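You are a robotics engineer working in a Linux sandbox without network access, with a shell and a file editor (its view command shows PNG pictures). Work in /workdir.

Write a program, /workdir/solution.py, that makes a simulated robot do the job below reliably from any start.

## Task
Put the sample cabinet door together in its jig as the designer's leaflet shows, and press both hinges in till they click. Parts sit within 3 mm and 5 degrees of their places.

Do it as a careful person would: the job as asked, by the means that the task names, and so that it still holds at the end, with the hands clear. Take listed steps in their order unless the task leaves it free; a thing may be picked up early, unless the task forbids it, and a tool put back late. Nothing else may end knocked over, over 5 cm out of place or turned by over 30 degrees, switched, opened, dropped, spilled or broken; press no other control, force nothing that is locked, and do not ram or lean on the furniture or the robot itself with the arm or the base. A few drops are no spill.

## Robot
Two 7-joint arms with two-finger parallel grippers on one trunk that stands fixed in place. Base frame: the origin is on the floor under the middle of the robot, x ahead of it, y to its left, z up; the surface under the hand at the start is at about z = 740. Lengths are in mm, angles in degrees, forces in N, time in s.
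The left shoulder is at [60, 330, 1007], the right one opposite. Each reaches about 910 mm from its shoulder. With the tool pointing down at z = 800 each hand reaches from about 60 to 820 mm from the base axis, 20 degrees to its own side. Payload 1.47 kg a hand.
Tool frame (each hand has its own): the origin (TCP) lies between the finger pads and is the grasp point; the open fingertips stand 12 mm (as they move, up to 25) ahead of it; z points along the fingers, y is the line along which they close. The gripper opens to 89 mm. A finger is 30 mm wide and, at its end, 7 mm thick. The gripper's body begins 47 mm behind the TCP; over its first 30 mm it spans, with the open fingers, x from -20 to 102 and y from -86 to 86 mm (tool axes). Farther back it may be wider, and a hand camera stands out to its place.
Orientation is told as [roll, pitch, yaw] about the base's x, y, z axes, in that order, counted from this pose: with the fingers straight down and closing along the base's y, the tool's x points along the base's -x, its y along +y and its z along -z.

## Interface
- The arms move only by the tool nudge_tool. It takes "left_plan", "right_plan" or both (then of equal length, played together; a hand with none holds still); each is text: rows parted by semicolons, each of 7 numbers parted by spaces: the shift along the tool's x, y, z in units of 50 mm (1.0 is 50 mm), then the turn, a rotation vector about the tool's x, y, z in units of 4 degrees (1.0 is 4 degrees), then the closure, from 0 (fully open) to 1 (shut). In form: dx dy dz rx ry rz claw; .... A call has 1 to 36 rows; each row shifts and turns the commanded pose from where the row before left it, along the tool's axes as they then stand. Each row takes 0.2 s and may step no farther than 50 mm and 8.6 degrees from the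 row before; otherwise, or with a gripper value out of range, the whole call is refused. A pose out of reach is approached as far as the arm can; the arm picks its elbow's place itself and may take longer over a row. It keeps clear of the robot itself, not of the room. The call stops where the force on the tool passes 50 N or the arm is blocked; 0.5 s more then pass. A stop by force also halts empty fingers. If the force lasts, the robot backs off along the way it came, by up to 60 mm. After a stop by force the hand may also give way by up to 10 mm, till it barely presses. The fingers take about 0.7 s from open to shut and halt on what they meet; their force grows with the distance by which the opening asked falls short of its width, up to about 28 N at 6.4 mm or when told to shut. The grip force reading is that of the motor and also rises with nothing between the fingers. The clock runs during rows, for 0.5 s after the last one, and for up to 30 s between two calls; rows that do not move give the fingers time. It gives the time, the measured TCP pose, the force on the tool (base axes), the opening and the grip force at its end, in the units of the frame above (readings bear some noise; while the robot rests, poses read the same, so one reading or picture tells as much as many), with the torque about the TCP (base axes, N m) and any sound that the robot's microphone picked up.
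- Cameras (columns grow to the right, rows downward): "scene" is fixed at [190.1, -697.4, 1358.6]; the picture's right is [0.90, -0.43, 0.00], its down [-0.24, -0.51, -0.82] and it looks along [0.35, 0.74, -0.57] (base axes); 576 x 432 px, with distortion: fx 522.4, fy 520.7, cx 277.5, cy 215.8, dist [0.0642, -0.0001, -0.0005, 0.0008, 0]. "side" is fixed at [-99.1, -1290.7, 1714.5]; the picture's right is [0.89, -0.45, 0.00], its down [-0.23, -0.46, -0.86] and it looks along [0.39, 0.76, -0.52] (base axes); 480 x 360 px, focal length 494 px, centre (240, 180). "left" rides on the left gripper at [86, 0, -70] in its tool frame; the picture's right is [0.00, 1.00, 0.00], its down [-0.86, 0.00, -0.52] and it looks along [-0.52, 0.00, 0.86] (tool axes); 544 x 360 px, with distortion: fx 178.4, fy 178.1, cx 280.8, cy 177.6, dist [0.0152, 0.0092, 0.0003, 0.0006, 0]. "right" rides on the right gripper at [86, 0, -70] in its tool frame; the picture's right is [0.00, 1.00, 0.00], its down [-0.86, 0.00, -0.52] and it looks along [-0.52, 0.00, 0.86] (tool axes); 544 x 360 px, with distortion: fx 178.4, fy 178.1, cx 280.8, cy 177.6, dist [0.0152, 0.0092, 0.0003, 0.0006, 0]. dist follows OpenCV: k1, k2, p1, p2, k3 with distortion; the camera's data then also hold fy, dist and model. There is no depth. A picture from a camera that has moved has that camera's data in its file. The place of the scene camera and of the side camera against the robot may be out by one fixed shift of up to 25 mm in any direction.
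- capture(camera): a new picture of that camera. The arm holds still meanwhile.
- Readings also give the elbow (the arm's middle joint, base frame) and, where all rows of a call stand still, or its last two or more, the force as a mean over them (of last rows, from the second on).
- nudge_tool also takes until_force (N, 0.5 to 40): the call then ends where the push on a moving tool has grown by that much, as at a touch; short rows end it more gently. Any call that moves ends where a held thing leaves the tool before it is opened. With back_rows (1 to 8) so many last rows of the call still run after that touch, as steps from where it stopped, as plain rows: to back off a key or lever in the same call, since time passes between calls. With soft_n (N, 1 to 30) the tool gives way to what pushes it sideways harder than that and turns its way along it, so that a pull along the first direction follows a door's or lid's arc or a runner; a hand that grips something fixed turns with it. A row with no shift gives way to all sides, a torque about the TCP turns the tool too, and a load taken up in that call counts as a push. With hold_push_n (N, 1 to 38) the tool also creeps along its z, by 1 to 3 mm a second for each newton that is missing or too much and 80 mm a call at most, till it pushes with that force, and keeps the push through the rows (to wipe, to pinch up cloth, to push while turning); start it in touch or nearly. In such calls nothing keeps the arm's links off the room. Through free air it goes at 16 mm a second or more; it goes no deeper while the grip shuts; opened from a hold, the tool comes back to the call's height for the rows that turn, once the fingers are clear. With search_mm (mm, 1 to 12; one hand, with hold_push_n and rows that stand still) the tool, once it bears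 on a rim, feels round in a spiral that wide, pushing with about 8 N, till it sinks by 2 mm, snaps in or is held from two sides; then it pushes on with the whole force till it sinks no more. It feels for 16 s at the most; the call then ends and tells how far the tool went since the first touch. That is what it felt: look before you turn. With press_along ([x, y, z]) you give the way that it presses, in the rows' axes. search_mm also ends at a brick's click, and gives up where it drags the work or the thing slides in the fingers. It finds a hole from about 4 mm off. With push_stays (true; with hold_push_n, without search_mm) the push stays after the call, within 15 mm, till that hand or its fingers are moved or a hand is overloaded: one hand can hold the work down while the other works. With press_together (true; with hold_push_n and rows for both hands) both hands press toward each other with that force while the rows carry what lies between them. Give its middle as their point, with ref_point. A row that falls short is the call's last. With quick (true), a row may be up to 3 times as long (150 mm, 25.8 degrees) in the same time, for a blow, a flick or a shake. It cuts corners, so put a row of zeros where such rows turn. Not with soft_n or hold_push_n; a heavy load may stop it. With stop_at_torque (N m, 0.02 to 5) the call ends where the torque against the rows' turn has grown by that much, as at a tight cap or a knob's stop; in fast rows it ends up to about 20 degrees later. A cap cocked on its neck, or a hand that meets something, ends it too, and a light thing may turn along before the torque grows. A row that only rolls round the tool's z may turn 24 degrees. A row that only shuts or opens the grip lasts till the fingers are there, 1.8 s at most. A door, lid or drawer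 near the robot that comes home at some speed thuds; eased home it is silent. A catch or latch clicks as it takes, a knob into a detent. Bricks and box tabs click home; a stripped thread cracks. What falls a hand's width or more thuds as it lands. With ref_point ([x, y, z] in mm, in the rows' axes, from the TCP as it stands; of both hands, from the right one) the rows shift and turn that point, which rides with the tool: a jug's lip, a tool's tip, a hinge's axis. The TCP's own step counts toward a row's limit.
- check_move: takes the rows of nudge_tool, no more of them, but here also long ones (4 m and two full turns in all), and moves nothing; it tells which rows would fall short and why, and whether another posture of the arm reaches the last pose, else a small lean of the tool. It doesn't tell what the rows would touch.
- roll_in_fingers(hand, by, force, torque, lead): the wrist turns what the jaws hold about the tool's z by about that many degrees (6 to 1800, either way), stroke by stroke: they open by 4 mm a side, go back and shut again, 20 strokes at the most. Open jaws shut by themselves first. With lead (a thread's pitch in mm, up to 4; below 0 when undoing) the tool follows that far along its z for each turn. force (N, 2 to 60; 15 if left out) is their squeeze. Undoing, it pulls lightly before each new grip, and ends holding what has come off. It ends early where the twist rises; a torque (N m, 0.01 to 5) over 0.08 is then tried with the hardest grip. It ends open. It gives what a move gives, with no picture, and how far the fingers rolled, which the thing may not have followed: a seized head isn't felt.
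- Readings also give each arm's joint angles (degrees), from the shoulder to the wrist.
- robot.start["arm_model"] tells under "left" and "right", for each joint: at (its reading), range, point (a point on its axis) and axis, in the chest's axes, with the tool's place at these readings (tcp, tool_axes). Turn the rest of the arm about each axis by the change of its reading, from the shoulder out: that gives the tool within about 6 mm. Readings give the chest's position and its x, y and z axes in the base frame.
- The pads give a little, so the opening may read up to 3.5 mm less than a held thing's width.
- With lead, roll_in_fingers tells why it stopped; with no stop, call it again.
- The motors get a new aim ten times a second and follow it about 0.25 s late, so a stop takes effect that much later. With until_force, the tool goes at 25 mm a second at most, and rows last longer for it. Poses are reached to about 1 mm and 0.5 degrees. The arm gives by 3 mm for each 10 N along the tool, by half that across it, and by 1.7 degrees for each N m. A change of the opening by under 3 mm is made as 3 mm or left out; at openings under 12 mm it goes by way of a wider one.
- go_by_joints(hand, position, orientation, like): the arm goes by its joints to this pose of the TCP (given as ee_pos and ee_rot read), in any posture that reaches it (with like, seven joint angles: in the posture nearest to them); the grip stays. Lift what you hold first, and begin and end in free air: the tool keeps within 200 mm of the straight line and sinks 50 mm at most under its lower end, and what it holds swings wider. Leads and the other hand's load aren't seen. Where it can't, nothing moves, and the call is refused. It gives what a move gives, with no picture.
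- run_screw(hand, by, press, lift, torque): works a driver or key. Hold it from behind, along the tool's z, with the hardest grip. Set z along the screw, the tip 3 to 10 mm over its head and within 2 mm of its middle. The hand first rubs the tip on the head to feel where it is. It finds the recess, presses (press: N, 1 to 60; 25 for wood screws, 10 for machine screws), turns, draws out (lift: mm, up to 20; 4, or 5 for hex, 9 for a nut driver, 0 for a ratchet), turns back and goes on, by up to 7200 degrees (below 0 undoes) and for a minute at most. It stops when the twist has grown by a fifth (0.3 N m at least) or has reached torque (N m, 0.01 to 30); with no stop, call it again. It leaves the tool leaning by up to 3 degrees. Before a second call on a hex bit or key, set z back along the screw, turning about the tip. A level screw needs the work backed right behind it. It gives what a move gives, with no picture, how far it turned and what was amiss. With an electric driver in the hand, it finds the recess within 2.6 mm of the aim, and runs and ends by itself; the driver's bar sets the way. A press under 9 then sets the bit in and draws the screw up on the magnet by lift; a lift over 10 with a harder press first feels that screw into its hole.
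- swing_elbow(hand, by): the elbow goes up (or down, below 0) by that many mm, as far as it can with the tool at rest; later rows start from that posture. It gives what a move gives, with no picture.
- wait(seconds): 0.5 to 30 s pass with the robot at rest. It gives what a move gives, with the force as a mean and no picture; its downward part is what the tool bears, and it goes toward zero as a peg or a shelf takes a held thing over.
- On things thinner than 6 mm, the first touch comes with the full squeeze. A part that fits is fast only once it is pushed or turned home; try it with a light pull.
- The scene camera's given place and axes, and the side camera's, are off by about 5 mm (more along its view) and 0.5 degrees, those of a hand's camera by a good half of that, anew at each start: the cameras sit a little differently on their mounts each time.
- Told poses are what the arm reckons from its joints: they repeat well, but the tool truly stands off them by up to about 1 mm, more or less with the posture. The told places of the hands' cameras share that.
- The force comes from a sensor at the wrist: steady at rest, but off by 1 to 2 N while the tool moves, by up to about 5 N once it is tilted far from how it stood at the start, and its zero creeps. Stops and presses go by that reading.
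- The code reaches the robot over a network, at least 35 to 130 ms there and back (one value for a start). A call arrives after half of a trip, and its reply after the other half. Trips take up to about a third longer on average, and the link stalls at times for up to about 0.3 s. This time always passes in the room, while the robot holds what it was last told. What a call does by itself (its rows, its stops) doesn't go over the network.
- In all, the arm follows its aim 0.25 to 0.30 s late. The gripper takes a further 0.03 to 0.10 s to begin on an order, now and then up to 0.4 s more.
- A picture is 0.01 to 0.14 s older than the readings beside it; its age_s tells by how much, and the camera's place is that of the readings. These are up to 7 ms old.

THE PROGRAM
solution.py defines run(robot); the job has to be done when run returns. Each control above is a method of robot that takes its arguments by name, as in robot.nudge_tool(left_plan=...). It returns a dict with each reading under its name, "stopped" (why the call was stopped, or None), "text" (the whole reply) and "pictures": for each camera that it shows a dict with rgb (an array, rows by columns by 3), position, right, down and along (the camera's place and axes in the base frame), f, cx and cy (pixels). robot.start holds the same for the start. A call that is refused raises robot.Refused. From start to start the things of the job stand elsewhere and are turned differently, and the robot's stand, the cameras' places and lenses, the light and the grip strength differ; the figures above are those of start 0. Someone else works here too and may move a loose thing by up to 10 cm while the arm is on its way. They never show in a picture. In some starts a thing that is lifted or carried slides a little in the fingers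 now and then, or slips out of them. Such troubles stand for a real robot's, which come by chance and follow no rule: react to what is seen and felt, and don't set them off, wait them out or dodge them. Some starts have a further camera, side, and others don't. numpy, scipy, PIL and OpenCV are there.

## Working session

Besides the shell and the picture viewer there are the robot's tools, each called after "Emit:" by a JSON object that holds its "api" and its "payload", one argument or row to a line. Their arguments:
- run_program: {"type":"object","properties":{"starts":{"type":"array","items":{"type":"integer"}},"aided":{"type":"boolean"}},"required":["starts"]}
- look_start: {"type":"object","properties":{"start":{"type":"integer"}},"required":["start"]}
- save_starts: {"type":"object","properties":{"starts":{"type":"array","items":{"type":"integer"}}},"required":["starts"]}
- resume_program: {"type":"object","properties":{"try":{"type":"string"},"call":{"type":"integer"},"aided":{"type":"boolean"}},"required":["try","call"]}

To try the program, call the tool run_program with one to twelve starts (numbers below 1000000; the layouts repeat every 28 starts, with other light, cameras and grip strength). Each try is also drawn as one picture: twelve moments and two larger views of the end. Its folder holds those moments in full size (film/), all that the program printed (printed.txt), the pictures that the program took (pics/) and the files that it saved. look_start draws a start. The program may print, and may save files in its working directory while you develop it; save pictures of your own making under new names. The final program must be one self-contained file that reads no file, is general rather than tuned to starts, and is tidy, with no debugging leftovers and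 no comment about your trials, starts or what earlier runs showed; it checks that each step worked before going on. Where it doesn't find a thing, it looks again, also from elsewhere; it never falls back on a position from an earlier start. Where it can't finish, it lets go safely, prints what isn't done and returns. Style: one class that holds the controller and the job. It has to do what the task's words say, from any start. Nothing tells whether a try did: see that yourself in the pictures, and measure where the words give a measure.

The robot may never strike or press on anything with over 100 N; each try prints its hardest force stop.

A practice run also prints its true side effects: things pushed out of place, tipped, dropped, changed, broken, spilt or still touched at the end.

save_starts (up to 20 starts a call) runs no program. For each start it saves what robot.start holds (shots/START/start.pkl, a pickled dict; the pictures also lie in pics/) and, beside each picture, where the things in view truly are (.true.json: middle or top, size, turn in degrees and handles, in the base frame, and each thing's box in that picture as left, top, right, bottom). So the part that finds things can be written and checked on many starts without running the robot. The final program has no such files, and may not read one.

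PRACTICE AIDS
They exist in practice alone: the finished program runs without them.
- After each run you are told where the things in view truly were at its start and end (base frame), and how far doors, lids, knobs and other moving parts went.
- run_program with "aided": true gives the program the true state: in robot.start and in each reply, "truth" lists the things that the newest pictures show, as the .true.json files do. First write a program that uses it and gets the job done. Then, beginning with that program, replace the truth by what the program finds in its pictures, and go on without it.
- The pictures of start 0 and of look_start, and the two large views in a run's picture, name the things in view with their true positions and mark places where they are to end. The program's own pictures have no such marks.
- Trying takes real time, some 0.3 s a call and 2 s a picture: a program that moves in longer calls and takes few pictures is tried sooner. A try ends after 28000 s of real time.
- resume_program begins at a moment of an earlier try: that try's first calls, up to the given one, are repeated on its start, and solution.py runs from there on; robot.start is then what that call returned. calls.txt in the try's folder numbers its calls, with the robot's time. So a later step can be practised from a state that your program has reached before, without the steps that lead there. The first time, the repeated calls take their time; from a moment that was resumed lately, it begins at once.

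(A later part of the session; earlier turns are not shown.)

```bash
cd /workdir && cat src/f_find.py src/g_grips.py src/h_seats.py
```

```text
# ------------------------------------------------------------------------------- finding things

LIKELY, SURE = 0.55, 0.72
CERTAIN = 1.0
TEAL, WOOD = -0.5, 1.5


def plan_matches(views, height, measure, solid, border, yaws, step):
    """Poses, best first, at which a plan of the views measures high on the box and low round it."""
    x_range, y_range = (0, 1200), (-800, 800)
    total = count = 0
    for view in views:
        image, seen = plan_view(view, shift(z=height), x_range, y_range, step)
        total, count = total + seen * measure(image.clip(0)), count + seen
    plan = (total / np.maximum(count, 1)).astype(np.float32)
    plan[count == 0] = np.median(plan[count > 0])
    middle, _, half = box_parts(solid)
    size = int((np.hypot(*half[:2]) + border) / step)
    grid = step * np.stack(np.meshgrid(*[np.arange(-size, size + 1)] * 2, 0, indexing="ij"), -1)
    matches = []
    for yaw in yaws:
        beyond = (np.abs(apply(turn(Z, -yaw), grid[:, :, 0]))[..., :2] - half[:2]).max(-1)
        band = np.abs(beyond) < border
        pattern = band * (np.sign(beyond[band]).mean() - np.sign(beyond)) / band.sum()
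        scores = cv2.matchTemplate(plan, pattern.astype(np.float32), cv2.TM_CCORR)
        for _ in range(3):
            _, score, _, (column, row) = cv2.minMaxLoc(scores)
            cv2.circle(scores, (column, row), int(50 / step), float(scores.min()), -1)
            matches.append((score, shift(x_range[0] + (row + size) * step,
                                         y_range[0] + (column + size) * step, height)
                            @ turn(Z, yaw) @ pose(-middle - half * Z)))
    return [frame for _, frame in sorted(matches, key=lambda match: -match[0])]


def find_board(views):
    """The jig's rough pose, from the dark board on the light table."""
    rough = plan_matches(views, TABLE_HEIGHT + BOARD_THICKNESS,
                         lambda image: -image[..., 0] / 200 - 0.6 * warmth(image).clip(-0.5, 1.5),
                         BOARD, 30, range(-20, 21, 2), 4.0)[0]
    fits = [fit_pose(views, JIG, rough @ shift(y=aside), NO_BOXES, ((20, 20, 5), (0.2, 0.2, 3)),
                     (4, 3, 2)) for aside in (0, -40, -20, 20, 40)]
    return max(fits, key=lambda fit: support(views, JIG, fit, NO_BOXES)[0])


def find_leaflet(views, jig):
    """The leaflet's pose, from its cool paper against the warm table beyond the jig."""
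    sheet = [(-1, y, z) for y in np.linspace(-0.95, 0.95, 12) for z in (-0.93,)] + [
        (-1, y, z) for y in (-0.95, 0.95) for z in np.linspace(-0.9, -0.4, 5)]
    sheet = apply(LEAFLET_SHEET, sheet)
    beside = np.r_[sheet[:12] * (0, 1, 0) - 10 * X, sheet[12:] * (1, 1.11, 1)]
    frames = np.array([jig @ shift(x, y, -BOARD_THICKNESS) @ turn(Z, yaw) for x in range(200, 360, 8)
                       for y in range(-200, 201, 10) for yaw in range(-12, 13, 3)])
    total = np.zeros(len(frames))
    for view in nearest_views(views, apply(jig, (250, 0, 0)), 6):
        points = apply(frames, np.r_[sheet, beside])
        pixels = project(view, points).round().astype(int).clip(0, np.array(view.image.shape[1::-1]) - 1)
        white = (cv2.medianBlur(whiteness(view.image), 5) / 200).clip(0.45, 0.8)
        seen = visible(view, points.reshape(-1, 3), NO_BOXES).reshape(len(frames), 2, -1).all(1)
        values = white[pixels[..., 1], pixels[..., 0]].reshape(len(frames), 2, -1)
        total += (seen * (values[:, 0] - values[:, 1])).sum(1)
    return fit_pose(views, LEAFLET, frames[total.argmax()], NO_BOXES,
                    ((8, 8, 0.1), (0.1, 0.1, 2)), (5, 3, 2))


def nearest_views(views, point, count):
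    seeing = [view for view in views if visible(view, point[None], NO_BOXES)[0]] or views[:1]
    return sorted(seeing, key=lambda view: np.linalg.norm(view.camera[:3, 3] - point))[:count]


def on_table(jig, point):
    x, y, z = apply(inverse(jig), point)
    return -270 < x < 400 and abs(y) < 520 and -25 < z < 230


def colour_samples(views, points, solids):
    """The colours of these points in all the views that show them."""
    return np.concatenate([np.zeros((0, 3))] + [
        colours(view, project(view, points[seen])) for view in views
        for seen in [visible(view, points, solids)] if seen.any()])


def usual(values):
    return np.median(values, 0) if len(values) else np.zeros(values.shape[1:])


def warmth(colour):
    """Zero for white and grey, one for wood, far more for brass, below zero for teal."""
    colour = colour.clip(0) + 8
    return 2.5 * np.log(colour[..., 0] / colour[..., 2])


def whiteness(colour):
    return colour[..., 2] - 1.5 * (colour[..., 0] - colour[..., 2]).clip(0)


def brassiness(colour):
    """Between zero and one; brass is yellower than wood, even where that lies in shade."""
    red, green, blue = np.moveaxis(colour.clip(0), -1, 0)
    return ((green - blue - 0.3 * (red - green)) / (green + 25) * 5 - 0.9).clip(0, 1)


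def cross_2d(first, second):
    return first[..., 0] * second[..., 1] - first[..., 1] * second[..., 0]


def enclosing_quad(hull):
    """Drops the sides of a convex polygon that matter least until four are left."""
    points = cv2.approxPolyDP(hull, 0.8, True)[:, 0].astype(float)
    while len(points) > 4:
        sides = np.roll(points, -1, 0) - points
        before, after = np.roll(sides, 1, 0), np.roll(sides, -1, 0)
        bend = cross_2d(before, after)
        stretch = cross_2d(sides, after) / np.where(bend > 1e-6, bend, np.nan)
        drop = np.argmin(np.nan_to_num(stretch * cross_2d(before, sides), nan=np.inf))
        points[drop] += np.nan_to_num(stretch[drop]) * before[drop]
        points = np.delete(points, (drop + 1) % len(points), 0)
    return points.astype(np.float32) if len(points) == 4 else None


def quads(view, shape):
    """The corners, undistorted, of the four-sided patches that have the shape's colour."""
    image = cv2.GaussianBlur(view.image, (0, 0), 0.6)
    if shape is SLAT:
        layers = [image[..., 1], 70 + 2.5 * (image[..., 1] - image[..., 0])]
    else:
        layers = [whiteness(image), cv2.morphologyEx(whiteness(image), cv2.MORPH_CLOSE, np.ones((9, 9)))]
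    for layer, level in itertools.product(layers, range(90, 215, 10)):
        mask = cv2.morphologyEx((layer > level).astype(np.uint8), cv2.MORPH_OPEN, np.ones((3, 3)))
        for contour in cv2.findContours(mask, cv2.RETR_LIST, cv2.CHAIN_APPROX_NONE)[0]:
            if 200 < cv2.contourArea(contour) < 30000:
                outline = (undistort(view, contour) * view.focal[0]).astype(np.float32)
                corners = enclosing_quad(cv2.convexHull(outline)[:, 0])
                if corners is not None and cv2.contourArea(outline) > 0.85 * cv2.contourArea(corners):
                    yield corners / view.focal[0]


def box_guesses(view, shape):
    """Poses of the shape that would show one of its long faces as one of the patches."""
    half = box_parts(shape.solids[0])[2]
    thin, wide, long = np.argsort(half)
    for corners, (across, deep), start in itertools.product(
            quads(view, shape), ((wide, thin), (thin, wide)), (0, 1)):
        face = np.array([(-1, -1, 0), (1, -1, 0), (1, 1, 0), (-1, 1, 0)]) * half[[across, long, deep]]
        axes = np.eye(3)[[across, long]]
        _, turns, shifts, errors = cv2.solvePnPGeneric(
            face, np.roll(corners, start, 0), np.eye(3), None, flags=cv2.SOLVEPNP_IPPE)
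        for rotation, position, error in zip(turns, shifts, errors):
            if error[0] * view.focal[0] < 1.5:
                found = pose(position[:, 0], cv2.Rodrigues(rotation)[0])
                behind = np.sign(found[:3, 2] @ found[:3, 3]) * half[deep]
                found = (view.camera @ found @ shift(z=behind)
                         @ pose(rotation=np.r_[axes, [np.cross(*axes)]]))
                yield found
                yield levelled(found, long)


def levelled(frame, axis):
    """The pose rolled about one of its axes until the next one lies level or upright."""
    first, second = frame[2, (axis + 1) % 3], frame[2, (axis + 2) % 3]
    return frame @ turn(np.eye(3)[axis], (np.degrees(np.arctan2(second, first)) + 45) % 90 - 45)


def views_for(shape, views):
    """Brass glints too much for its edges to tell, so hinges are fitted to their silhouettes."""
    if shape is not HINGE:
        return views
    masks = [cv2.morphologyEx(cv2.GaussianBlur(brassiness(view.image), (0, 0), 0.7), cv2.MORPH_CLOSE,
                              cv2.getStructuringElement(cv2.MORPH_ELLIPSE, (7, 7))) for view in views]
    return [SimpleNamespace(**{**vars(view), "image": np.dstack([100 * mask] * 3)})
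            for view, mask in zip(views, masks)]


def patch_spots(view, mask, heights):
    """The points that each small patch of the mask would cover at each of the heights."""
    count, labels, stats, _ = cv2.connectedComponentsWithStats(mask.astype(np.uint8))
    for label in range(1, count):
        if 25 < stats[label, cv2.CC_STAT_AREA] < 6000:
            sights, eye = rays(view, np.argwhere(labels == label)[:, ::-1]), view.camera[:3, 3]
            for height in heights:
                spots = eye + sights * ((height - eye[2]) / sights[:, 2:].clip(max=-0.05))
                if np.ptp(spots, axis=0).max() < 70:
                    yield spots


def hinge_guesses(view, jig):
    """Poses of a hinge, lying or standing at likely heights, behind each brass patch."""
    for spots in patch_spots(view, view.image[..., 0] > 50, jig[2, 3] + np.array([-2, 7, 16, 27, 52])):
        x, y = np.linalg.eigh(np.cov(spots[:, :2].T))[1][:, 1]
        for yaw in np.degrees(np.arctan2(y, x)) + np.array([0, -35, 35]):
            yield pose(spots.mean(0)) @ turn(Z, yaw) @ turn(Y, 90)
        yield pose(spots.mean(0))


def standing_guesses(views, shape, jig):
    """Poses of a stile that stands on its edge, or of a rail that stands on a tenon."""
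    if shape is STILE:
        return plan_matches(views, jig[2, 3] + STILE_HEIGHT, lambda image: whiteness(image).clip(60, 180),
                            STILE_BODY, 12, range(-90, 90, 3), 3.0)[:12]
    if shape is not RAIL:
        return []
    tenons = [spots.mean(0) for view in views
              for spots in patch_spots(view, warmth(view.image) > WOOD, jig[2, 3] + np.array([125, 135]))
              if on_table(jig, spots.mean(0))]
    woods = [warmth(colour_samples(views, tenon[None], NO_BOXES)) > WOOD for tenon in tenons]
    order = np.argsort([-wood.sum() / (len(wood) + 2) for wood in woods])
    return [pose(tenons[index] - 62.5 * Z) @ turn(Z, yaw) for index in order[:6] for yaw in range(0, 180, 30)]


def holes_up(views, frame, solids):
    """The stile's pose slid and turned over till its two holes lie on those in the pictures."""
    frames = [frame @ turn(Y, over) @ shift(y=along) for over in (0, 180) for along in range(-60, 61, 3)]
    scores = [support(views, HOLES, guess, solids, 1.5)[0] for guess in frames]
    if max(scores) < 0.45:
        return min(frame, frame @ turn(Y, 180), key=lambda guess: guess[2, 2])
    return frames[np.argmax(scores)]


def same_place(shape, first, second, distance, angle):
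    """Whether two poses of a part agree, half turns about its axes aside."""
    likeness = np.abs((first * second)[..., :3, 2 if shape is HINGE else 0:3].sum(-2)).min(-1)
    return ((np.linalg.norm((first - second)[..., :3, 3], axis=-1) < distance)
            & (likeness > np.cos(np.radians(angle))))


def body_colour(views, shape, frame, solids):
    """Colour samples from the part's uppermost face."""
    up = np.abs(frame[2, :3]).argmax()
    grid = np.array(list(itertools.product((-0.8, -0.4, 0.4, 0.8), repeat=2)))
    points = apply(frame @ shape.solids[0], np.insert(grid, up, np.sign(frame[2, up]), axis=1))
    return colour_samples(views, points, np.concatenate([solids, frame @ shape.screens]))


def colour_match(views, shape, frame, solids):
    """Between zero and one: how well the colours at this pose suit the part."""
    if shape is HINGE:
        core = apply(frame, [(x, y, z) for x, y in ((4, 0), (-4, 0), (0, 4), (0, -4))
                             for z in (-11, -5, 5, 11)])
        brass = colour_samples(views, core, solids)[:, 0] / 100
        return min(1, 1.3 * brass.sum() / max(len(brass), 8))
    body = body_colour(views, shape, frame, solids)
    if len(body) < 6:
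        return 0.0
    tint, bright = usual(warmth(body)), usual(body[:, 1])
    if shape is SLAT:
        return float(tint < TEAL or (tint > 0.1 and bright > 120))
    if shape is STILE:
        return float(abs(tint) < 0.6 and bright > 130)
    tenons = colour_samples(views, apply(frame, list(itertools.product((-4, 4), (-7, 7), (-64, 64)))),
                            np.concatenate([solids, frame @ shape.screens]))
    return np.clip(2.5 * (usual(warmth(tenons)) - tint), 0, 1) * (abs(tint) < 0.8)


def likelihood(views, shape, frame, solids):
    """How well edges and colours bear out a part at this pose; about 0.8 for a true one."""
    edges = support(views, shape, frame, solids, 1.5 if shape is HINGE else 1.0)[0]
    return edges * colour_match(views, shape, frame, solids)


def ranked_guesses(views, shape, jig):
    """Likely poses of such parts, those that were guessed most often first."""
    guesses, votes = [], []
    for view in views:
        for guess in hinge_guesses(view, jig) if shape is HINGE else box_guesses(view, shape):
            if on_table(jig, guess[:3, 3]):
                alike = np.flatnonzero(same_place(shape, np.reshape(guesses, (-1, 4, 4)), guess, 6, 10))
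                if len(alike):
                    votes[alike[0]] += 1
                else:
                    guesses.append(guess)
                    votes.append(1)
    if shape is HINGE:
        votes = [colour_match(views, shape, guess, NO_BOXES) for guess in guesses]
    return [guesses[index] for index in np.argsort(np.negative(votes), kind="stable")[:150]]


def find_parts(views, shape, count, jig, solids, expected=()):
    """Up to so many poses at which the views show such parts, clear of the solids."""
    core = box_skin(shape.solids[:1] @ box(0.5, 0.6, 0.6), 10)
    views, found, doubtful = views_for(shape, views), [], []

    def others():
        return np.concatenate([solids] + [other @ shape.solids for other in found])

    def free(frame, sunk=0):
        return len(found) < count and box_distance(apply(frame, core), others(), 5).min() > -sunk

    def weigh(guess, slack, reaches):
        near = nearest_views(views, guess[:3, 3], 6)
        frame = fit_pose(near, shape, guess, others(), slack, reaches)
        if shape is STILE and free(frame):
            frame = holes_up(near, frame, others())
        frame = fit_pose(near, shape, frame, others(), np.divide(slack, 2), (2, 2))
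        score = likelihood(views, shape, frame, others()) if free(frame) else 0
        if score > SURE:
            found.append(frame)
        elif score > LIKELY:
            doubtful.append((score, frame))

    for guess in expected:
        weigh(guess, (1, 0.5), (2,))
    for source in (ranked_guesses, standing_guesses)[::-1 if shape is STILE else 1]:
        for guess in source(views, shape, jig) if len(found) < count else ():
            if free(guess, 8):
                weigh(guess, (12, 12), (4, 3) if shape is SLAT or shape is HINGE else (7, 4, 3))
    for _, frame in sorted(doubtful, key=lambda fit: -fit[0]):
        if free(frame):
            found.append(frame)
    return found


def groove_signs(view, frame, solids):
    """For the rail's sides at -y and +y: above zero if the view shows a groove, below if none.

    A groove shows as a dark band on the side and as a dark notch in the shoulders.
    """
    across, signs = np.linspace(-9, 9, 19), np.zeros(2)
    end = np.sign(apply(inverse(frame), view.camera[:3, 3])[2])
    strips = ([(22.5, z) for z in range(-40, 41, 10)], [(y, end * 53.5) for y in (17, 18, 19, 20)])
    for (index, side), strip in itertools.product(enumerate((-1, 1)), strips):
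        points = apply(frame, [(x, side * y, z) for y, z in strip for x in across])
        seen = visible(view, points, np.concatenate([solids, frame @ RAIL.solids]))
        pixels = project(view, points).reshape(len(strip), -1, 2)
        along = np.gradient(pixels[:, 9], axis=0)
        span = np.abs(cross_2d(pixels[:, -1] - pixels[:, 0], unit(along)))
        rows = seen.reshape(len(strip), -1).all(1) & (span > 8) & (np.linalg.norm(along, axis=1) > 0.6)
        if rows.sum() >= 3:
            profile = np.log(np.median(colours(view, pixels[rows]).mean(2), 0).clip(0) + 15)
            rim = np.minimum(np.maximum.accumulate(profile), np.maximum.accumulate(profile[::-1])[::-1])
            signs[index] += (np.clip((rim - profile).max() / 0.1 - 1.2, -1, 1)
                             * min(2, (np.median(span[rows]) - 7) / 5))
    return signs


def screw_signs(view, frame, solids):
    """For the hinge's ends at -z and +z: above zero if the view shows steel, below if brass."""
    signs = np.zeros(2)
    for index, end in enumerate((-1, 1)):
        points = apply(frame, [(x, y, end * 16) for x in (-1.6, 0, 1.6) for y in (-1.6, 0, 1.6)])
        sight = view.camera[:3, 3] - points[4]
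        size = 2 * HINGE_RADIUS * view.focal[0] * end * (frame[:3, 2] @ sight) / (sight @ sight)
        if size > 6 and visible(view, points, solids).all():
            red, _, blue = colours(view, project(view, points)).mean(0).clip(0)
            signs[index] = np.clip(5 * (blue + 2) / (red + 5) - 2.2, -1, 1) * min(2, (size - 5) / 4)
    return signs


# ---------------------------------------------------------------------------------------- grips

FINGER_PLAY = 12.0
APPROACH, LIFT, HOVER = 80.0, 60.0, 30.0
SKEWS = ([(0, 0)], [(15, 0), (-15, 0), (30, 0), (-30, 0), (0, 4), (0, 7), (0, 10)])


def make_grips(shape, closing):
    """Tool poses in the part's frame that pinch it along one of its axes, and their costs."""
    half = box_parts(shape.solids[0])[2]
    width, axis = 2 * half[closing], np.eye(3)[closing]
    short, long = sorted({0, 1, 2} - {closing}, key=lambda index: half[index])
    half = half.clip(max=90)

    def grid(short_ticks, long_ticks):
        return np.array([u * np.eye(3)[short] + v * np.eye(3)[long]
                         for u in short_ticks for v in long_ticks])

    face = grid(np.linspace(-1, 1, 12) * (0.5 if shape is HINGE else half[short]),
                np.linspace(-1, 1, 45) * half[long])
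    tips = grid(np.linspace(-1, 1, 11) * (half[short] - 2), np.linspace(-1, 1, 13) * half[long])
    along = np.eye(3)[long]
    turns = np.array([turn(axis, angle) @ pose(rotation=np.c_[side * np.cross(axis, along), side * axis, along])
                      for angle in range(0, 360, 10) for side in (-1, 1)])
    tools = (np.array([pose(tip) for tip in tips])[:, None] @ turns).reshape(-1, 4, 4)
    local = apply(inverse(tools), face)
    touching = (np.abs(local[..., 0]) < 13.5) & (local[..., 2] < -1.5) & (local[..., 2] > -36)
    counts = touching.sum(1)
    centres = touching @ face / counts.clip(1)[:, None]
    tools = tools @ shift(z=-fingertip(width))
    body = np.concatenate([gripper_boxes(width)[4:], gripper_boxes(width + FINGER_PLAY)[4:]])
    good = (counts > 0.3 * counts.max()) & (box_gaps(tools[:, None] @ body, 0, shape.solids).min(1) > 5)
    good &= box_gaps(tools[:, None] @ gripper_boxes(width)[4:6], 0, shape.solids).min(1) > 3
    costs = counts.max() / counts.clip(1) + ((centres / (25, 25, 45)) ** 2).sum(1)
    return SimpleNamespace(width=width, tools=tools[good], centres=centres[good], costs=costs[good])


GRIPS = {shape.name: [make_grips(shape, axis) for axis in axes]
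         for shape, axes in ((RAIL, (1, 0)), (SLAT, (0,)), (STILE, (0,)), (HINGE, (1,)))}


def room_costs(tools, opening, sweeps, obstacles):
    """Grows as the gripper, swept from each tool pose, comes near obstacles; infinite at a touch."""
    gaps = box_gaps(tools[:, None] @ gripper_boxes(opening), np.reshape(sweeps, (-1, 1, 3)), obstacles)
    pads, rest = gaps[:, :4].min(1), gaps[:, 4:].min(1)
    costs = ((3.5 - pads).clip(0) / 2) ** 2 + ((12 - rest) / 6) ** 2
    return np.where((pads > 1.4) & (rest > 4), costs, np.inf)


def make_goal(frame, cost=0.0, seat=None, short=0.0):
    """A pose at which to let go of a part: on the board, or in a seat and short of its end."""
    return SimpleNamespace(frame=shift(z=short) @ frame, cost=cost, seat=seat, short=short,
                           depth=0.0 if seat is None else seat.depth - short)


def cheapest(plans):
    return min((plan for plan in plans if plan is not None), key=lambda plan: plan.cost, default=None)


# --------------------------------------------------------------------------------- the leaflet

def make_seat(name, shape, kind, frame, entry, depth):
    """A part's place in the jig's frame; it goes in at the height of entry and down by depth."""
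    return SimpleNamespace(name=name, shape=shape, kind=kind, frame=frame, depth=depth,
                           entry=np.r_[frame[:2, 3], entry])


SHOULDER = STILE_HEIGHT + RAIL_LENGTH
DOOR_TOP = SHOULDER + STILE_HEIGHT
HINGE_PROUD = 15.0
STEPS = [
    [make_seat(name, RAIL, kind, shift(0, y, STILE_HEIGHT + RAIL_LENGTH / 2) @ turn(Z, 180 * (y > 0)),
               STILE_HEIGHT, TENON_LENGTH)
     for name, kind, y in (("the middle rail", "middle", 0), ("the left end rail", "end", RAIL_PITCH),
                           ("the right end rail", "end", -RAIL_PITCH))],
    *[[make_seat(f"the {kind} slat of row {row + 1}", SLAT, kind, shift(0, side * RAIL_PITCH / 2, foot + 20),
                 SHOULDER, SHOULDER + TENON_LENGTH - foot) for kind, side in (("teal", 1), ("cream", -1))]
      for row, foot in enumerate(STILE_HEIGHT - GROOVE_DEPTH + 40 * np.arange(3))],
    [make_seat("the hinge stile", STILE, "stile", shift(z=SHOULDER + STILE_HEIGHT / 2),
               SHOULDER + TENON_LENGTH, TENON_LENGTH)],
    [make_seat(f"the {name} hinge", HINGE, "hinge", shift(0, y, DOOR_TOP + HINGE_PROUD - HINGE_LENGTH / 2),
               DOOR_TOP, HINGE_LENGTH - HINGE_PROUD) for name, y in (("left", 130), ("right", -130))]]
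SEATS = [seat for step in STEPS for seat in step]
```

```bash
cd /workdir && cat src/m_control.py src/n_plan.py
```

```text
# ------------------------------------------------------------------------------------ the robot

# Where each hand looks in the jig's frame: x, y, the tool's yaw and the camera's distance.
SURVEY = {"left": [(0, 60, 10, 260), (0, 150, 90, 220), (0, 260, 180, 260), (0, 80, 270, 220)],
          "right": [(80, -120, -10, 260), (70, -330, -10, 260), (-130, -300, -10, 260),
                    (0, -320, -90, 260), (110, -300, 180, 260), (110, -60, 180, 260),
                    (-120, -100, 180, 260), (0, -150, 90, 260)]}
# The room that is left to the leaflet and the loose parts until they have been seen.
UNSEEN = np.array([shift(235, 0, -9) @ turn(Y, 28) @ box((0, 20), 260, (0, 320)),
                   box(240, (-450, 400), (0, 100))])


class DoorAssembler:
    """Moves the arms, keeps track of the parts and builds the door."""

    def __init__(self, robot):
        self.robot = robot
        self.reading = robot.start
        self.arms = {hand: arm_model(robot.start["arm_model"][hand], robot.start["chest position"],
                                     hand == "left") for hand in HANDS}
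        self.closure = dict.fromkeys(HANDS, 0.0)
        self.aims = dict.fromkeys(HANDS)
        self.held = dict.fromkeys(HANDS)
        self.mounts = dict.fromkeys(HANDS, CAMERA_MOUNT)
        self.gains = dict.fromkeys(HANDS, np.ones(3, np.float32))
        self.random = np.random.default_rng(0)
        self.working = None
        self.jig = None
        self.leaflet = None
        self.parts = []
        self.views = []

    # ---- readings and plain moves

    def tool(self, hand):
        angles = Rotation.from_euler("xyz", self.reading[f"{hand}_ee_rot"], degrees=True)
        return pose(self.reading[f"{hand}_ee_pos"], angles.as_matrix() @ TOOL_DOWN)

    def joints(self, hand):
        return np.array(self.reading[f"{hand}_joint angles"], float)

    def opening(self, hand):
        return self.reading[f"{hand}_opening"]

    def force(self, hand):
        return np.array(self.reading[f"{hand}_wrist_force"], float)

    def aim(self, hand):
        """The pose that the arm was last sent to, which its rows start from."""
        aim = self.aims[hand]
        return self.tool(hand) if aim is None or apart(aim, self.tool(hand))[0] > 8 else aim

    def nudge(self, hand, rows, **options):
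        """Plays rows of shift (mm) and turn (degrees) in tool axes; tells if the call stopped."""
        rows, aim = np.array(rows, float), self.aim(hand)
        plan = ";".join(" ".join(f"{value:.5f}" for value in (*row[:3] / 50, *row[3:] / 4,
                                                              self.closure[hand])) for row in rows)
        self.reading = self.robot.nudge_tool(**{f"{hand}_plan": plan}, **options)
        for row in rows:
            aim = twisted(aim, np.r_[row[:3], np.radians(row[3:])])
        self.aims[hand] = None if self.reading["stopped"] or "hold_push_n" in options else aim
        return bool(self.reading["stopped"])

    def slide(self, hand, target, step=20.0, **options):
        """Goes straight to the target in rows of at most step mm; tells if the call stopped."""
        twist = twist_between(self.aim(hand), target)
        count = int(min(36, 1 + max(np.linalg.norm(twist[:3]) / step,
                                    np.degrees(np.linalg.norm(twist[3:])) / 4)))
        rows = [np.r_[Rotation.from_rotvec(twist[3:] * row / count).inv().apply(twist[:3]),
                      np.degrees(twist[3:])] / count for row in range(count)]
        return self.nudge(hand, rows, **options)

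    def set_opening(self, hand, opening):
        closure = float(np.clip(1 - opening / FULL_OPENING, 0, 1))
        if closure != self.closure[hand]:
            self.closure[hand] = closure
            self.nudge(hand, np.zeros((1, 6)))

    # ---- keeping clear

    def fixtures(self):
        return self.jig @ np.concatenate([JIG.solids, RACKS])

    def part_solids(self, without=None):
        return np.concatenate([NO_BOXES] + [part.pose @ part.shape.solids for part in self.parts
                                            if part is not without and part.hand is None])

    def obstacles(self, without=None):
        return np.concatenate([self.jig @ ROOM, TRUNK, self.fixtures(), self.leaflet,
                               self.part_solids(without)])

    def hand_solids(self, hand):
        """The gripper and what it holds, in the tool's frame."""
        solids, part = gripper_boxes(self.opening(hand)), self.held[hand]
        return solids if part is None else np.concatenate([solids, part.grip @ part.shape.solids])

    def arm_clearance(self, hand, joints, obstacles):
        """For each posture, how near the links come to the obstacles and to the other arm."""
        other = other_hand(hand)
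        balls, radii = link_balls(self.arms[hand], joints)[:, 3:], LINK_BALLS[3:, 4]
        others = link_balls(self.arms[other], self.joints(other)[None])[0]
        solids = np.concatenate([obstacles, self.tool(other) @ self.hand_solids(other)])
        gaps = np.linalg.norm(balls[:, :, None] - others, axis=-1) - LINK_BALLS[:, 4] - 10
        return (np.minimum(box_distance(balls, solids, 100), gaps.min(2)) - radii).min(1)

    def path_clearance(self, hand, joints, obstacles):
        """The same for the whole arm with its gripper and load."""
        arm, other = self.arms[hand], other_hand(hand)
        skin = apply(tool_poses(arm, joints), box_skin(self.hand_solids(hand), 20))
        solids = np.concatenate([obstacles, self.tool(other) @ self.hand_solids(other)])
        others = link_balls(self.arms[other], self.joints(other)[None])
        balls = np.concatenate([link_balls(arm, joints)[:, :15], others.repeat(len(joints), 0)], 1)
        gaps = (np.linalg.norm(skin[:, ::7, None] - balls[:, None], axis=-1)
                - np.r_[LINK_BALLS[:15, 4], LINK_BALLS[:, 4]] - 10)
        return np.min([box_distance(skin, solids, 40).min(1), gaps.min((1, 2)),
                       self.arm_clearance(hand, joints, obstacles)], axis=0)

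    def posture_costs(self, hand, joints, obstacles):
        room = self.arm_clearance(hand, joints, obstacles)
        return np.where(room > 12, posture_cost(self.arms[hand], joints) + ((35 - room).clip(0) / 15) ** 2, np.inf)

    def postures(self, hand, targets, obstacles, travel=0.0):
        """For each tool pose the best clear posture and its cost, infinite where there is none."""
        arm, targets = self.arms[hand], np.asarray(targets)
        best, costs = np.zeros((len(targets), 7)), np.full(len(targets), np.inf)
        near = np.flatnonzero(within_reach(arm, targets))
        if len(near):
            seeds = posture_seeds(arm, targets[near])
            seeds = np.concatenate([seeds, np.tile(self.joints(hand), (len(near), 1, 1))], 1)
            joints, arrived = solve_joints(arm, targets[near].repeat(seeds.shape[1], 0),
                                           seeds.reshape(-1, 7))
            cost = np.where(arrived, travel * np.abs(joints - self.joints(hand)).max(1) / 100, np.inf)
            if arrived.any():
                cost[arrived] += self.posture_costs(hand, joints[arrived], obstacles)
            cost = cost.reshape(len(near), -1)
            best[near] = joints.reshape(len(near), -1, 7)[np.arange(len(near)), cost.argmin(1)]
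            costs[near] = cost.min(1)
        return best, costs

    def route(self, hand, goal):
        """Postures that lead to the goal on clear, straight joint moves, or None."""
        arm, obstacles = self.arms[hand], self.obstacles()
        ends = np.array([self.joints(hand), goal])
        at_ends = self.path_clearance(hand, ends, obstacles)
        checked = {}
        if at_ends[1] < 1:
            return None

        def clear(first, second):
            path = np.linspace(first, second, 3 + int(np.abs(second - first).max() / 3))
            away = np.abs(path[:, None] - ends).max(2)
            wanted = np.minimum(22, (at_ends - 1.5 + 0.5 * (away - 2).clip(0)).min(1))
            return (self.path_clearance(hand, path, obstacles) > wanted).all()

        if clear(*ends):
            return [goal]
        tools = tool_poses(arm, ends)
        lifted = [shift(-back, 0, height) @ tools @ shift(z=-away) for back, height, away in (
            (0, 60, 0), (0, 0, 70), (40, 130, 0), (0, 90, 60), (100, 220, 0))]
        raised, arrived = solve_joints(arm, np.concatenate(lifted), np.tile(ends, (len(lifted), 1)))
        nodes = np.r_[ends, raised[arrived]]
        for spread in (0.5, 1, 1.5, 2):
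            first, second = nodes[self.random.integers(len(nodes), size=(2, 120))]
            samples = first + (second - first) * self.random.normal(0.5, 0.5, (120, 7)).clip(0, 1)
            samples += spread * self.random.normal(0, (15, 20, 10, 20, 30, 25, 10), samples.shape)
            samples = samples.clip(arm.range[:, 0] + 8, arm.range[:, 1] - 8)
            nodes = np.r_[nodes, samples[self.path_clearance(hand, samples, obstacles) > 30][:30]]
            lengths = 15 + np.linalg.norm((nodes[:, None] - nodes) * JOINT_WEIGHTS, axis=-1)
            for _ in range(80):
                for edge in (edge for edge, free in checked.items() if not free):
                    lengths[edge] = lengths[edge[::-1]] = np.inf
                onward = dijkstra(lengths, indices=1, return_predecessors=True)[1]
                if onward[0] < 0:
                    break
                path = [0]
                while path[-1] != 1:
                    edge = (path[-1], onward[path[-1]])
                    if edge not in checked:
                        checked[edge] = clear(*nodes[list(edge)])
                    if not checked[edge]:
                        break
                    path.append(edge[1])
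                else:
                    return list(nodes[path[1:]])
        return None

    def swing(self, hand, goal, splits=3):
        """One straight joint move, halved while it is long or the robot refuses it."""
        start = self.joints(hand)
        if np.abs(goal - start)[:6].max() < 50 or not splits:
            target = tool_poses(self.arms[hand], goal[None])[0]
            angles = Rotation.from_matrix(target[:3, :3] @ TOOL_DOWN).as_euler("xyz", degrees=True)
            try:
                self.reading = self.robot.go_by_joints(
                    hand=hand, position=target[:3, 3].tolist(), orientation=angles.tolist(),
                    like=goal.tolist())
                self.aims[hand] = None if self.reading["stopped"] else target
                return not self.reading["stopped"]
            except self.robot.Refused:
                if not splits:
                    return False
        return self.swing(hand, (start + goal) / 2, splits - 1) and self.swing(hand, goal, splits - 1)

    def travel(self, hand, goal):
        """Takes the arm to a posture through free air; tells if it arrived."""
        route = self.route(hand, goal)
        return route is not None and all(self.swing(hand, posture) for posture in route)

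    def reach_any(self, hand, targets, penalties=0.0):
        """Goes to the most convenient of the tool poses and gives its index, or None."""
        obstacles = self.obstacles()
        joints, costs = self.postures(hand, targets, obstacles, travel=1.0)
        costs = np.where(self.path_clearance(hand, joints, obstacles) > 12, costs + penalties, np.inf)
        for index in np.argsort(costs)[:4]:
            if np.isfinite(costs[index]) and self.travel(hand, joints[index]):
                return index
        return None

    def park(self, hand):
        sign = self.arms[hand].sign
        self.reach_any(hand, [shift(x, -y * sign, 1080) @ turn(Z, -yaw * sign) @ pose(rotation=TOOL_DOWN)
                              for x, y in ((300, 300), (330, 260)) for yaw in range(45, 320, 45)])

    # ---- looking

    def view_of(self, hand, picture):
        view = make_view(picture, hand, self.tool(hand), self.mounts[hand], self.opening(hand))
        view.image *= self.gains[hand]
        return view

    def snap(self, hand):
        return self.view_of(hand, self.robot.capture(camera=hand)["pictures"][hand])

    def look_at(self, hand, point, distance, yaws, leans=(0, 15, 30)):
        """A picture of the point with the tool at one of the yaws, leaning out as need be."""
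        outward = unit(np.cross(Z, point - self.arms[hand].points[0]))
        choices = list(itertools.product(yaws, leans, (0, 50, 100)))
        targets = [pose(point) @ turn(outward, -lean) @ turn(Z, yaw) @ pose(rotation=TOOL_DOWN)
                   @ pose(-apply(CAMERA_MOUNT, unit((0, -0.3, 1)) * (distance + farther)))
                   for yaw, lean, farther in choices]
        if self.reach_any(hand, targets, np.dot(choices, (0, 0.1, 0.06))) is None:
            return None
        return self.snap(hand)

    def survey(self):
        """Pictures of the whole board from all round, first by one hand and then by the other."""
        views = []
        for hand in HANDS[::-1] if self.working == "right" else HANDS:
            self.take_turn(hand)
            self.set_opening(hand, FULL_OPENING)
            for x, y, yaw, distance in SURVEY[hand]:
                yaws = [yaw, yaw - 20, yaw + 20]
                views.append(self.look_at(hand, apply(self.jig, (x, y, 20)), distance, yaws))
        return [view for view in views if view is not None]

    def find_jig(self):
        """Finds the jig and the leaflet and calibrates the cameras; gives the pictures taken."""
        views = [self.view_of(hand, self.reading["pictures"][hand]) for hand in HANDS]
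        self.jig = find_board(views)
        self.leaflet = self.jig @ UNSEEN
        views += self.survey()
        self.jig, self.mounts = calibrate(views, JIG, self.jig, NO_BOXES)
        white = apply(self.jig, [(x, y, STILE_HEIGHT) for x in (-8, 8) for y in range(-190, 191, 10)])
        for hand in HANDS:
            own = [view for view in views if view.hand == hand]
            self.gains[hand] = 200 / usual(colour_samples(own, white, self.jig @ JIG.solids))
            for view in own:
                view.image *= self.gains[hand]
        self.leaflet = find_leaflet(views, self.jig) @ LEAFLET.solids
        return views

    # ---- planning

    def reach_costs(self, hand, tools, ways):
        """What it costs the arm to stand at each tool pose and to go the ways from it."""
        arm, obstacles = self.arms[hand], self.obstacles()
        keys = np.c_[tools[:, :3, 3] / 25, tools[:, :3, 1:3].reshape(-1, 6) * 10].round()
        _, chosen, spread = np.unique(keys + 0.0, axis=0, return_index=True, return_inverse=True)
        joints, costs = self.postures(hand, tools[chosen], obstacles)
        for way in ways:
            live = np.flatnonzero(np.isfinite(costs))
            if len(live):
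                moved, arrived = solve_joints(arm, way(tools[chosen[live]]), joints[live], 20)
                costs[live] = np.where(arrived, np.maximum(costs[live], self.posture_costs(
                    hand, moved, obstacles)), np.inf)
        return costs[spread.ravel()], joints[spread.ravel()]

    def pick_options(self, hand, part, frame, grips, skews):
        """The tool poses, opening and costs of the grips on the part, for each skew of the hand.

        A skewed hand is yawed or leans outward; as it closes, the part turns to suit it.
        """
        obstacles, frames, options = self.obstacles(without=part), [frame], []
        if part.shape is HINGE:
            level = levelled(frame, 2)
            level = min(level, level @ turn(Z, 90), key=lambda spun: abs(spun[2, 1]))
            spins = range(0, 180, 30) if abs(frame[2, 2]) > 0.7 else (0, 15, -15)
            frames = [level @ turn(Z, spin) for spin in spins]
        for start, (yaw, lean) in itertools.product(frames, skews):
            tools, pivots = start @ grips.tools, apply(start, grips.centres)
            pivots[:, 2] = start[2, 3] - np.abs((start @ part.shape.solids[0])[2, :3]).sum()
            outward = unit(np.cross(pivots - self.arms[hand].points[0], Z))
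            turns = Rotation.from_rotvec(yaw * Z + lean * outward, degrees=True).as_matrix()
            tools[:, :3, 3] = pivots + np.einsum("nij,nj->ni", turns, tools[:, :3, 3] - pivots)
            tools[:, :3, :3] = turns @ tools[:, :3, :3]
            opening = min(FULL_OPENING, grips.width / np.cos(np.radians(yaw)) + FINGER_PLAY
                          + 40 * np.tan(np.radians(abs(yaw) + lean)))
            costs = (yaw / 15) ** 2 + (lean / 3) ** 2 + (tools[:, 2, 1] / 0.5) ** 2
            costs[tools[:, 2, 2] > 0.2] = np.inf
            live = np.flatnonzero(np.isfinite(costs))
            costs[live] += room_costs(tools[live], opening, -APPROACH * tools[live, :3, 2], obstacles)
            live = np.flatnonzero(np.isfinite(costs))
            costs[live] += room_costs(tools[live], grips.width, LIFT * Z, obstacles) / 2
            live = np.flatnonzero(np.isfinite(costs))
            lifted = (tools[live] @ inverse(grips.tools[live]))[:, None] @ shrunk(part.shape.solids, 3)
            costs[live] += np.where(box_gaps(lifted, LIFT * Z, obstacles, 1.0).min(1) > 0, 0, 10)
            options.append(SimpleNamespace(tools=tools, costs=costs, opening=opening))
        return options

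    def place_options(self, part, goals, grips, wanted):
        """For each goal, the tool poses that bring the part there in the wanted grips, and costs."""
        obstacles, options = self.obstacles(without=part), []
        for goal in goals:
            tools = goal.frame @ grips.tools
            costs = np.where(wanted & (tools[:, 2, 2] < 0.3), goal.cost, np.inf)
            live = np.flatnonzero(np.isfinite(costs))
            costs[live] += room_costs(tools[live], grips.width + FINGER_PLAY, (goal.depth + HOVER) * Z,
                                      obstacles)
            if goal.seat is not None:
                sight = unit(apply(tools, CAMERA_MOUNT[:3, 3]) + (goal.depth + 5) * Z
                             - apply(self.jig, goal.seat.entry))
                costs += ((0.6 - sight[:, 2]).clip(0) / 0.15) ** 2
            options.append(SimpleNamespace(tools=tools, costs=costs, goal=goal))
        return options

    def add_reach(self, hand, options, wanted, ways):
        """Each wanted grip's best option once the arm's reach is counted: cost, index, posture."""
        costs = np.where(wanted, [option.costs for option in options], np.inf)
        joints, live = np.zeros(costs.shape + (7,)), np.isfinite(costs)
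        if live.any():
            tools = np.array([option.tools for option in options])[live]
            extra, joints[live] = self.reach_costs(hand, tools, ways)
            costs[live] += extra
        best, each = costs.argmin(0), np.arange(costs.shape[1])
        return costs[best, each], best, joints[best, each]

    def plans(self, hand, part, frame, goals, skews):
        """The best way, for each kind of grip, to take the part from the frame to one of the goals."""
        rise = max(goal.depth for goal in goals) + HOVER
        for grips in GRIPS[part.shape.name]:
            picks = self.pick_options(hand, part, frame, grips, skews)
            wanted = np.isfinite([pick.costs for pick in picks]).any(0)
            places = self.place_options(part, goals, grips, wanted)
            wanted &= np.isfinite([place.costs for place in places]).any(0)
            pick_costs, pick, pick_joints = self.add_reach(hand, picks, wanted, (
                lambda tools: tools @ shift(z=-APPROACH), lambda tools: shift(z=LIFT) @ tools))
            place_costs, place, place_joints = self.add_reach(hand, places, np.isfinite(pick_costs), (
                lambda tools: shift(z=rise) @ tools,))
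            costs = grips.costs + pick_costs + place_costs
            best = costs.argmin()
            if np.isfinite(costs[best]):
                yield SimpleNamespace(
                    hand=hand, part=part, cost=costs[best], width=grips.width,
                    grip=inverse(grips.tools[best]), opening=picks[pick[best]].opening,
                    grasp=picks[pick[best]].tools[best], pick_joints=pick_joints[best],
                    goal=places[place[best]].goal, place_joints=place_joints[best],
                    detail=(grips.costs[best], pick_costs[best], place_costs[best]))

    def hands_for(self, point):
        return sorted(HANDS, key=lambda hand: np.linalg.norm(point - self.arms[hand].points[0]))

    def direct_plan(self, part, goals):
        """The cheapest way to a goal in one grip; harder ways are tried only while it is dear."""
        found = []
        for skews, hand in itertools.product(SKEWS, self.hands_for(part.pose[:3, 3])):
            found += self.plans(hand, part, part.pose, goals, skews)
            if found and cheapest(found).cost < min(goal.cost for goal in goals) + 6:
                break
        return cheapest(found)

    def resting_places(self, hand, part):
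        """For each heading, a free and handy place where the part could lie on the board."""
        shape, shoulder = part.shape, self.arms[hand].points[0]
        flat = np.eye(4) if shape is STILE else turn(Y, 90)
        extent = np.abs((flat @ shape.solids)[:, :3]).sum(2).max(0)
        spots = np.array([shift(x, y, extent[2]) for x in range(-160, 181, 15) for y in range(-380, 381, 15)])
        obstacles = np.concatenate([self.fixtures(), self.leaflet, self.part_solids(without=part)])
        for yaw in range(0, 360, 30):
            frames = self.jig @ spots @ turn(Z, yaw)
            corners = apply(frames, list(itertools.product(*zip(extent * 0.7, extent * -0.7))))
            on_board = np.abs(apply(inverse(self.jig @ BOARD), corners.reshape(-1, 3))[:, :2]) < 1
            room = box_gaps(frames @ box(*extent), LIFT * Z, obstacles, 45.0)
            reach = np.linalg.norm(frames[:, :2, 3] - shoulder[:2], axis=1)
            costs = ((45 - room) / 15) ** 2 + ((reach - 500) / 100) ** 2
            costs[(room < 10) | ~on_board.reshape(len(frames), -1).all(1)] = np.inf
            if np.isfinite(costs.min()):
                yield frames[costs.argmin()] @ flat

    def plan(self, part, goals):
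        """The next move of the part: to a goal, or else to a place from which it can get there."""
        direct = self.direct_plan(part, goals)
        if direct is not None and direct.cost < 10:
            return direct
        stops = []
        for hand in self.hands_for(part.pose[:3, 3]):
            for frame in self.resting_places(hand, part):
                onward = cheapest(self.plans(hand, part, frame, goals, SKEWS[0]))
                if onward is not None and onward.cost < 9:
                    stops += [make_goal(frame @ same, cost=onward.cost + 3) for same in part.shape.symmetries]
            if stops:
                break
        return cheapest([direct, self.direct_plan(part, stops) if stops else None])
```

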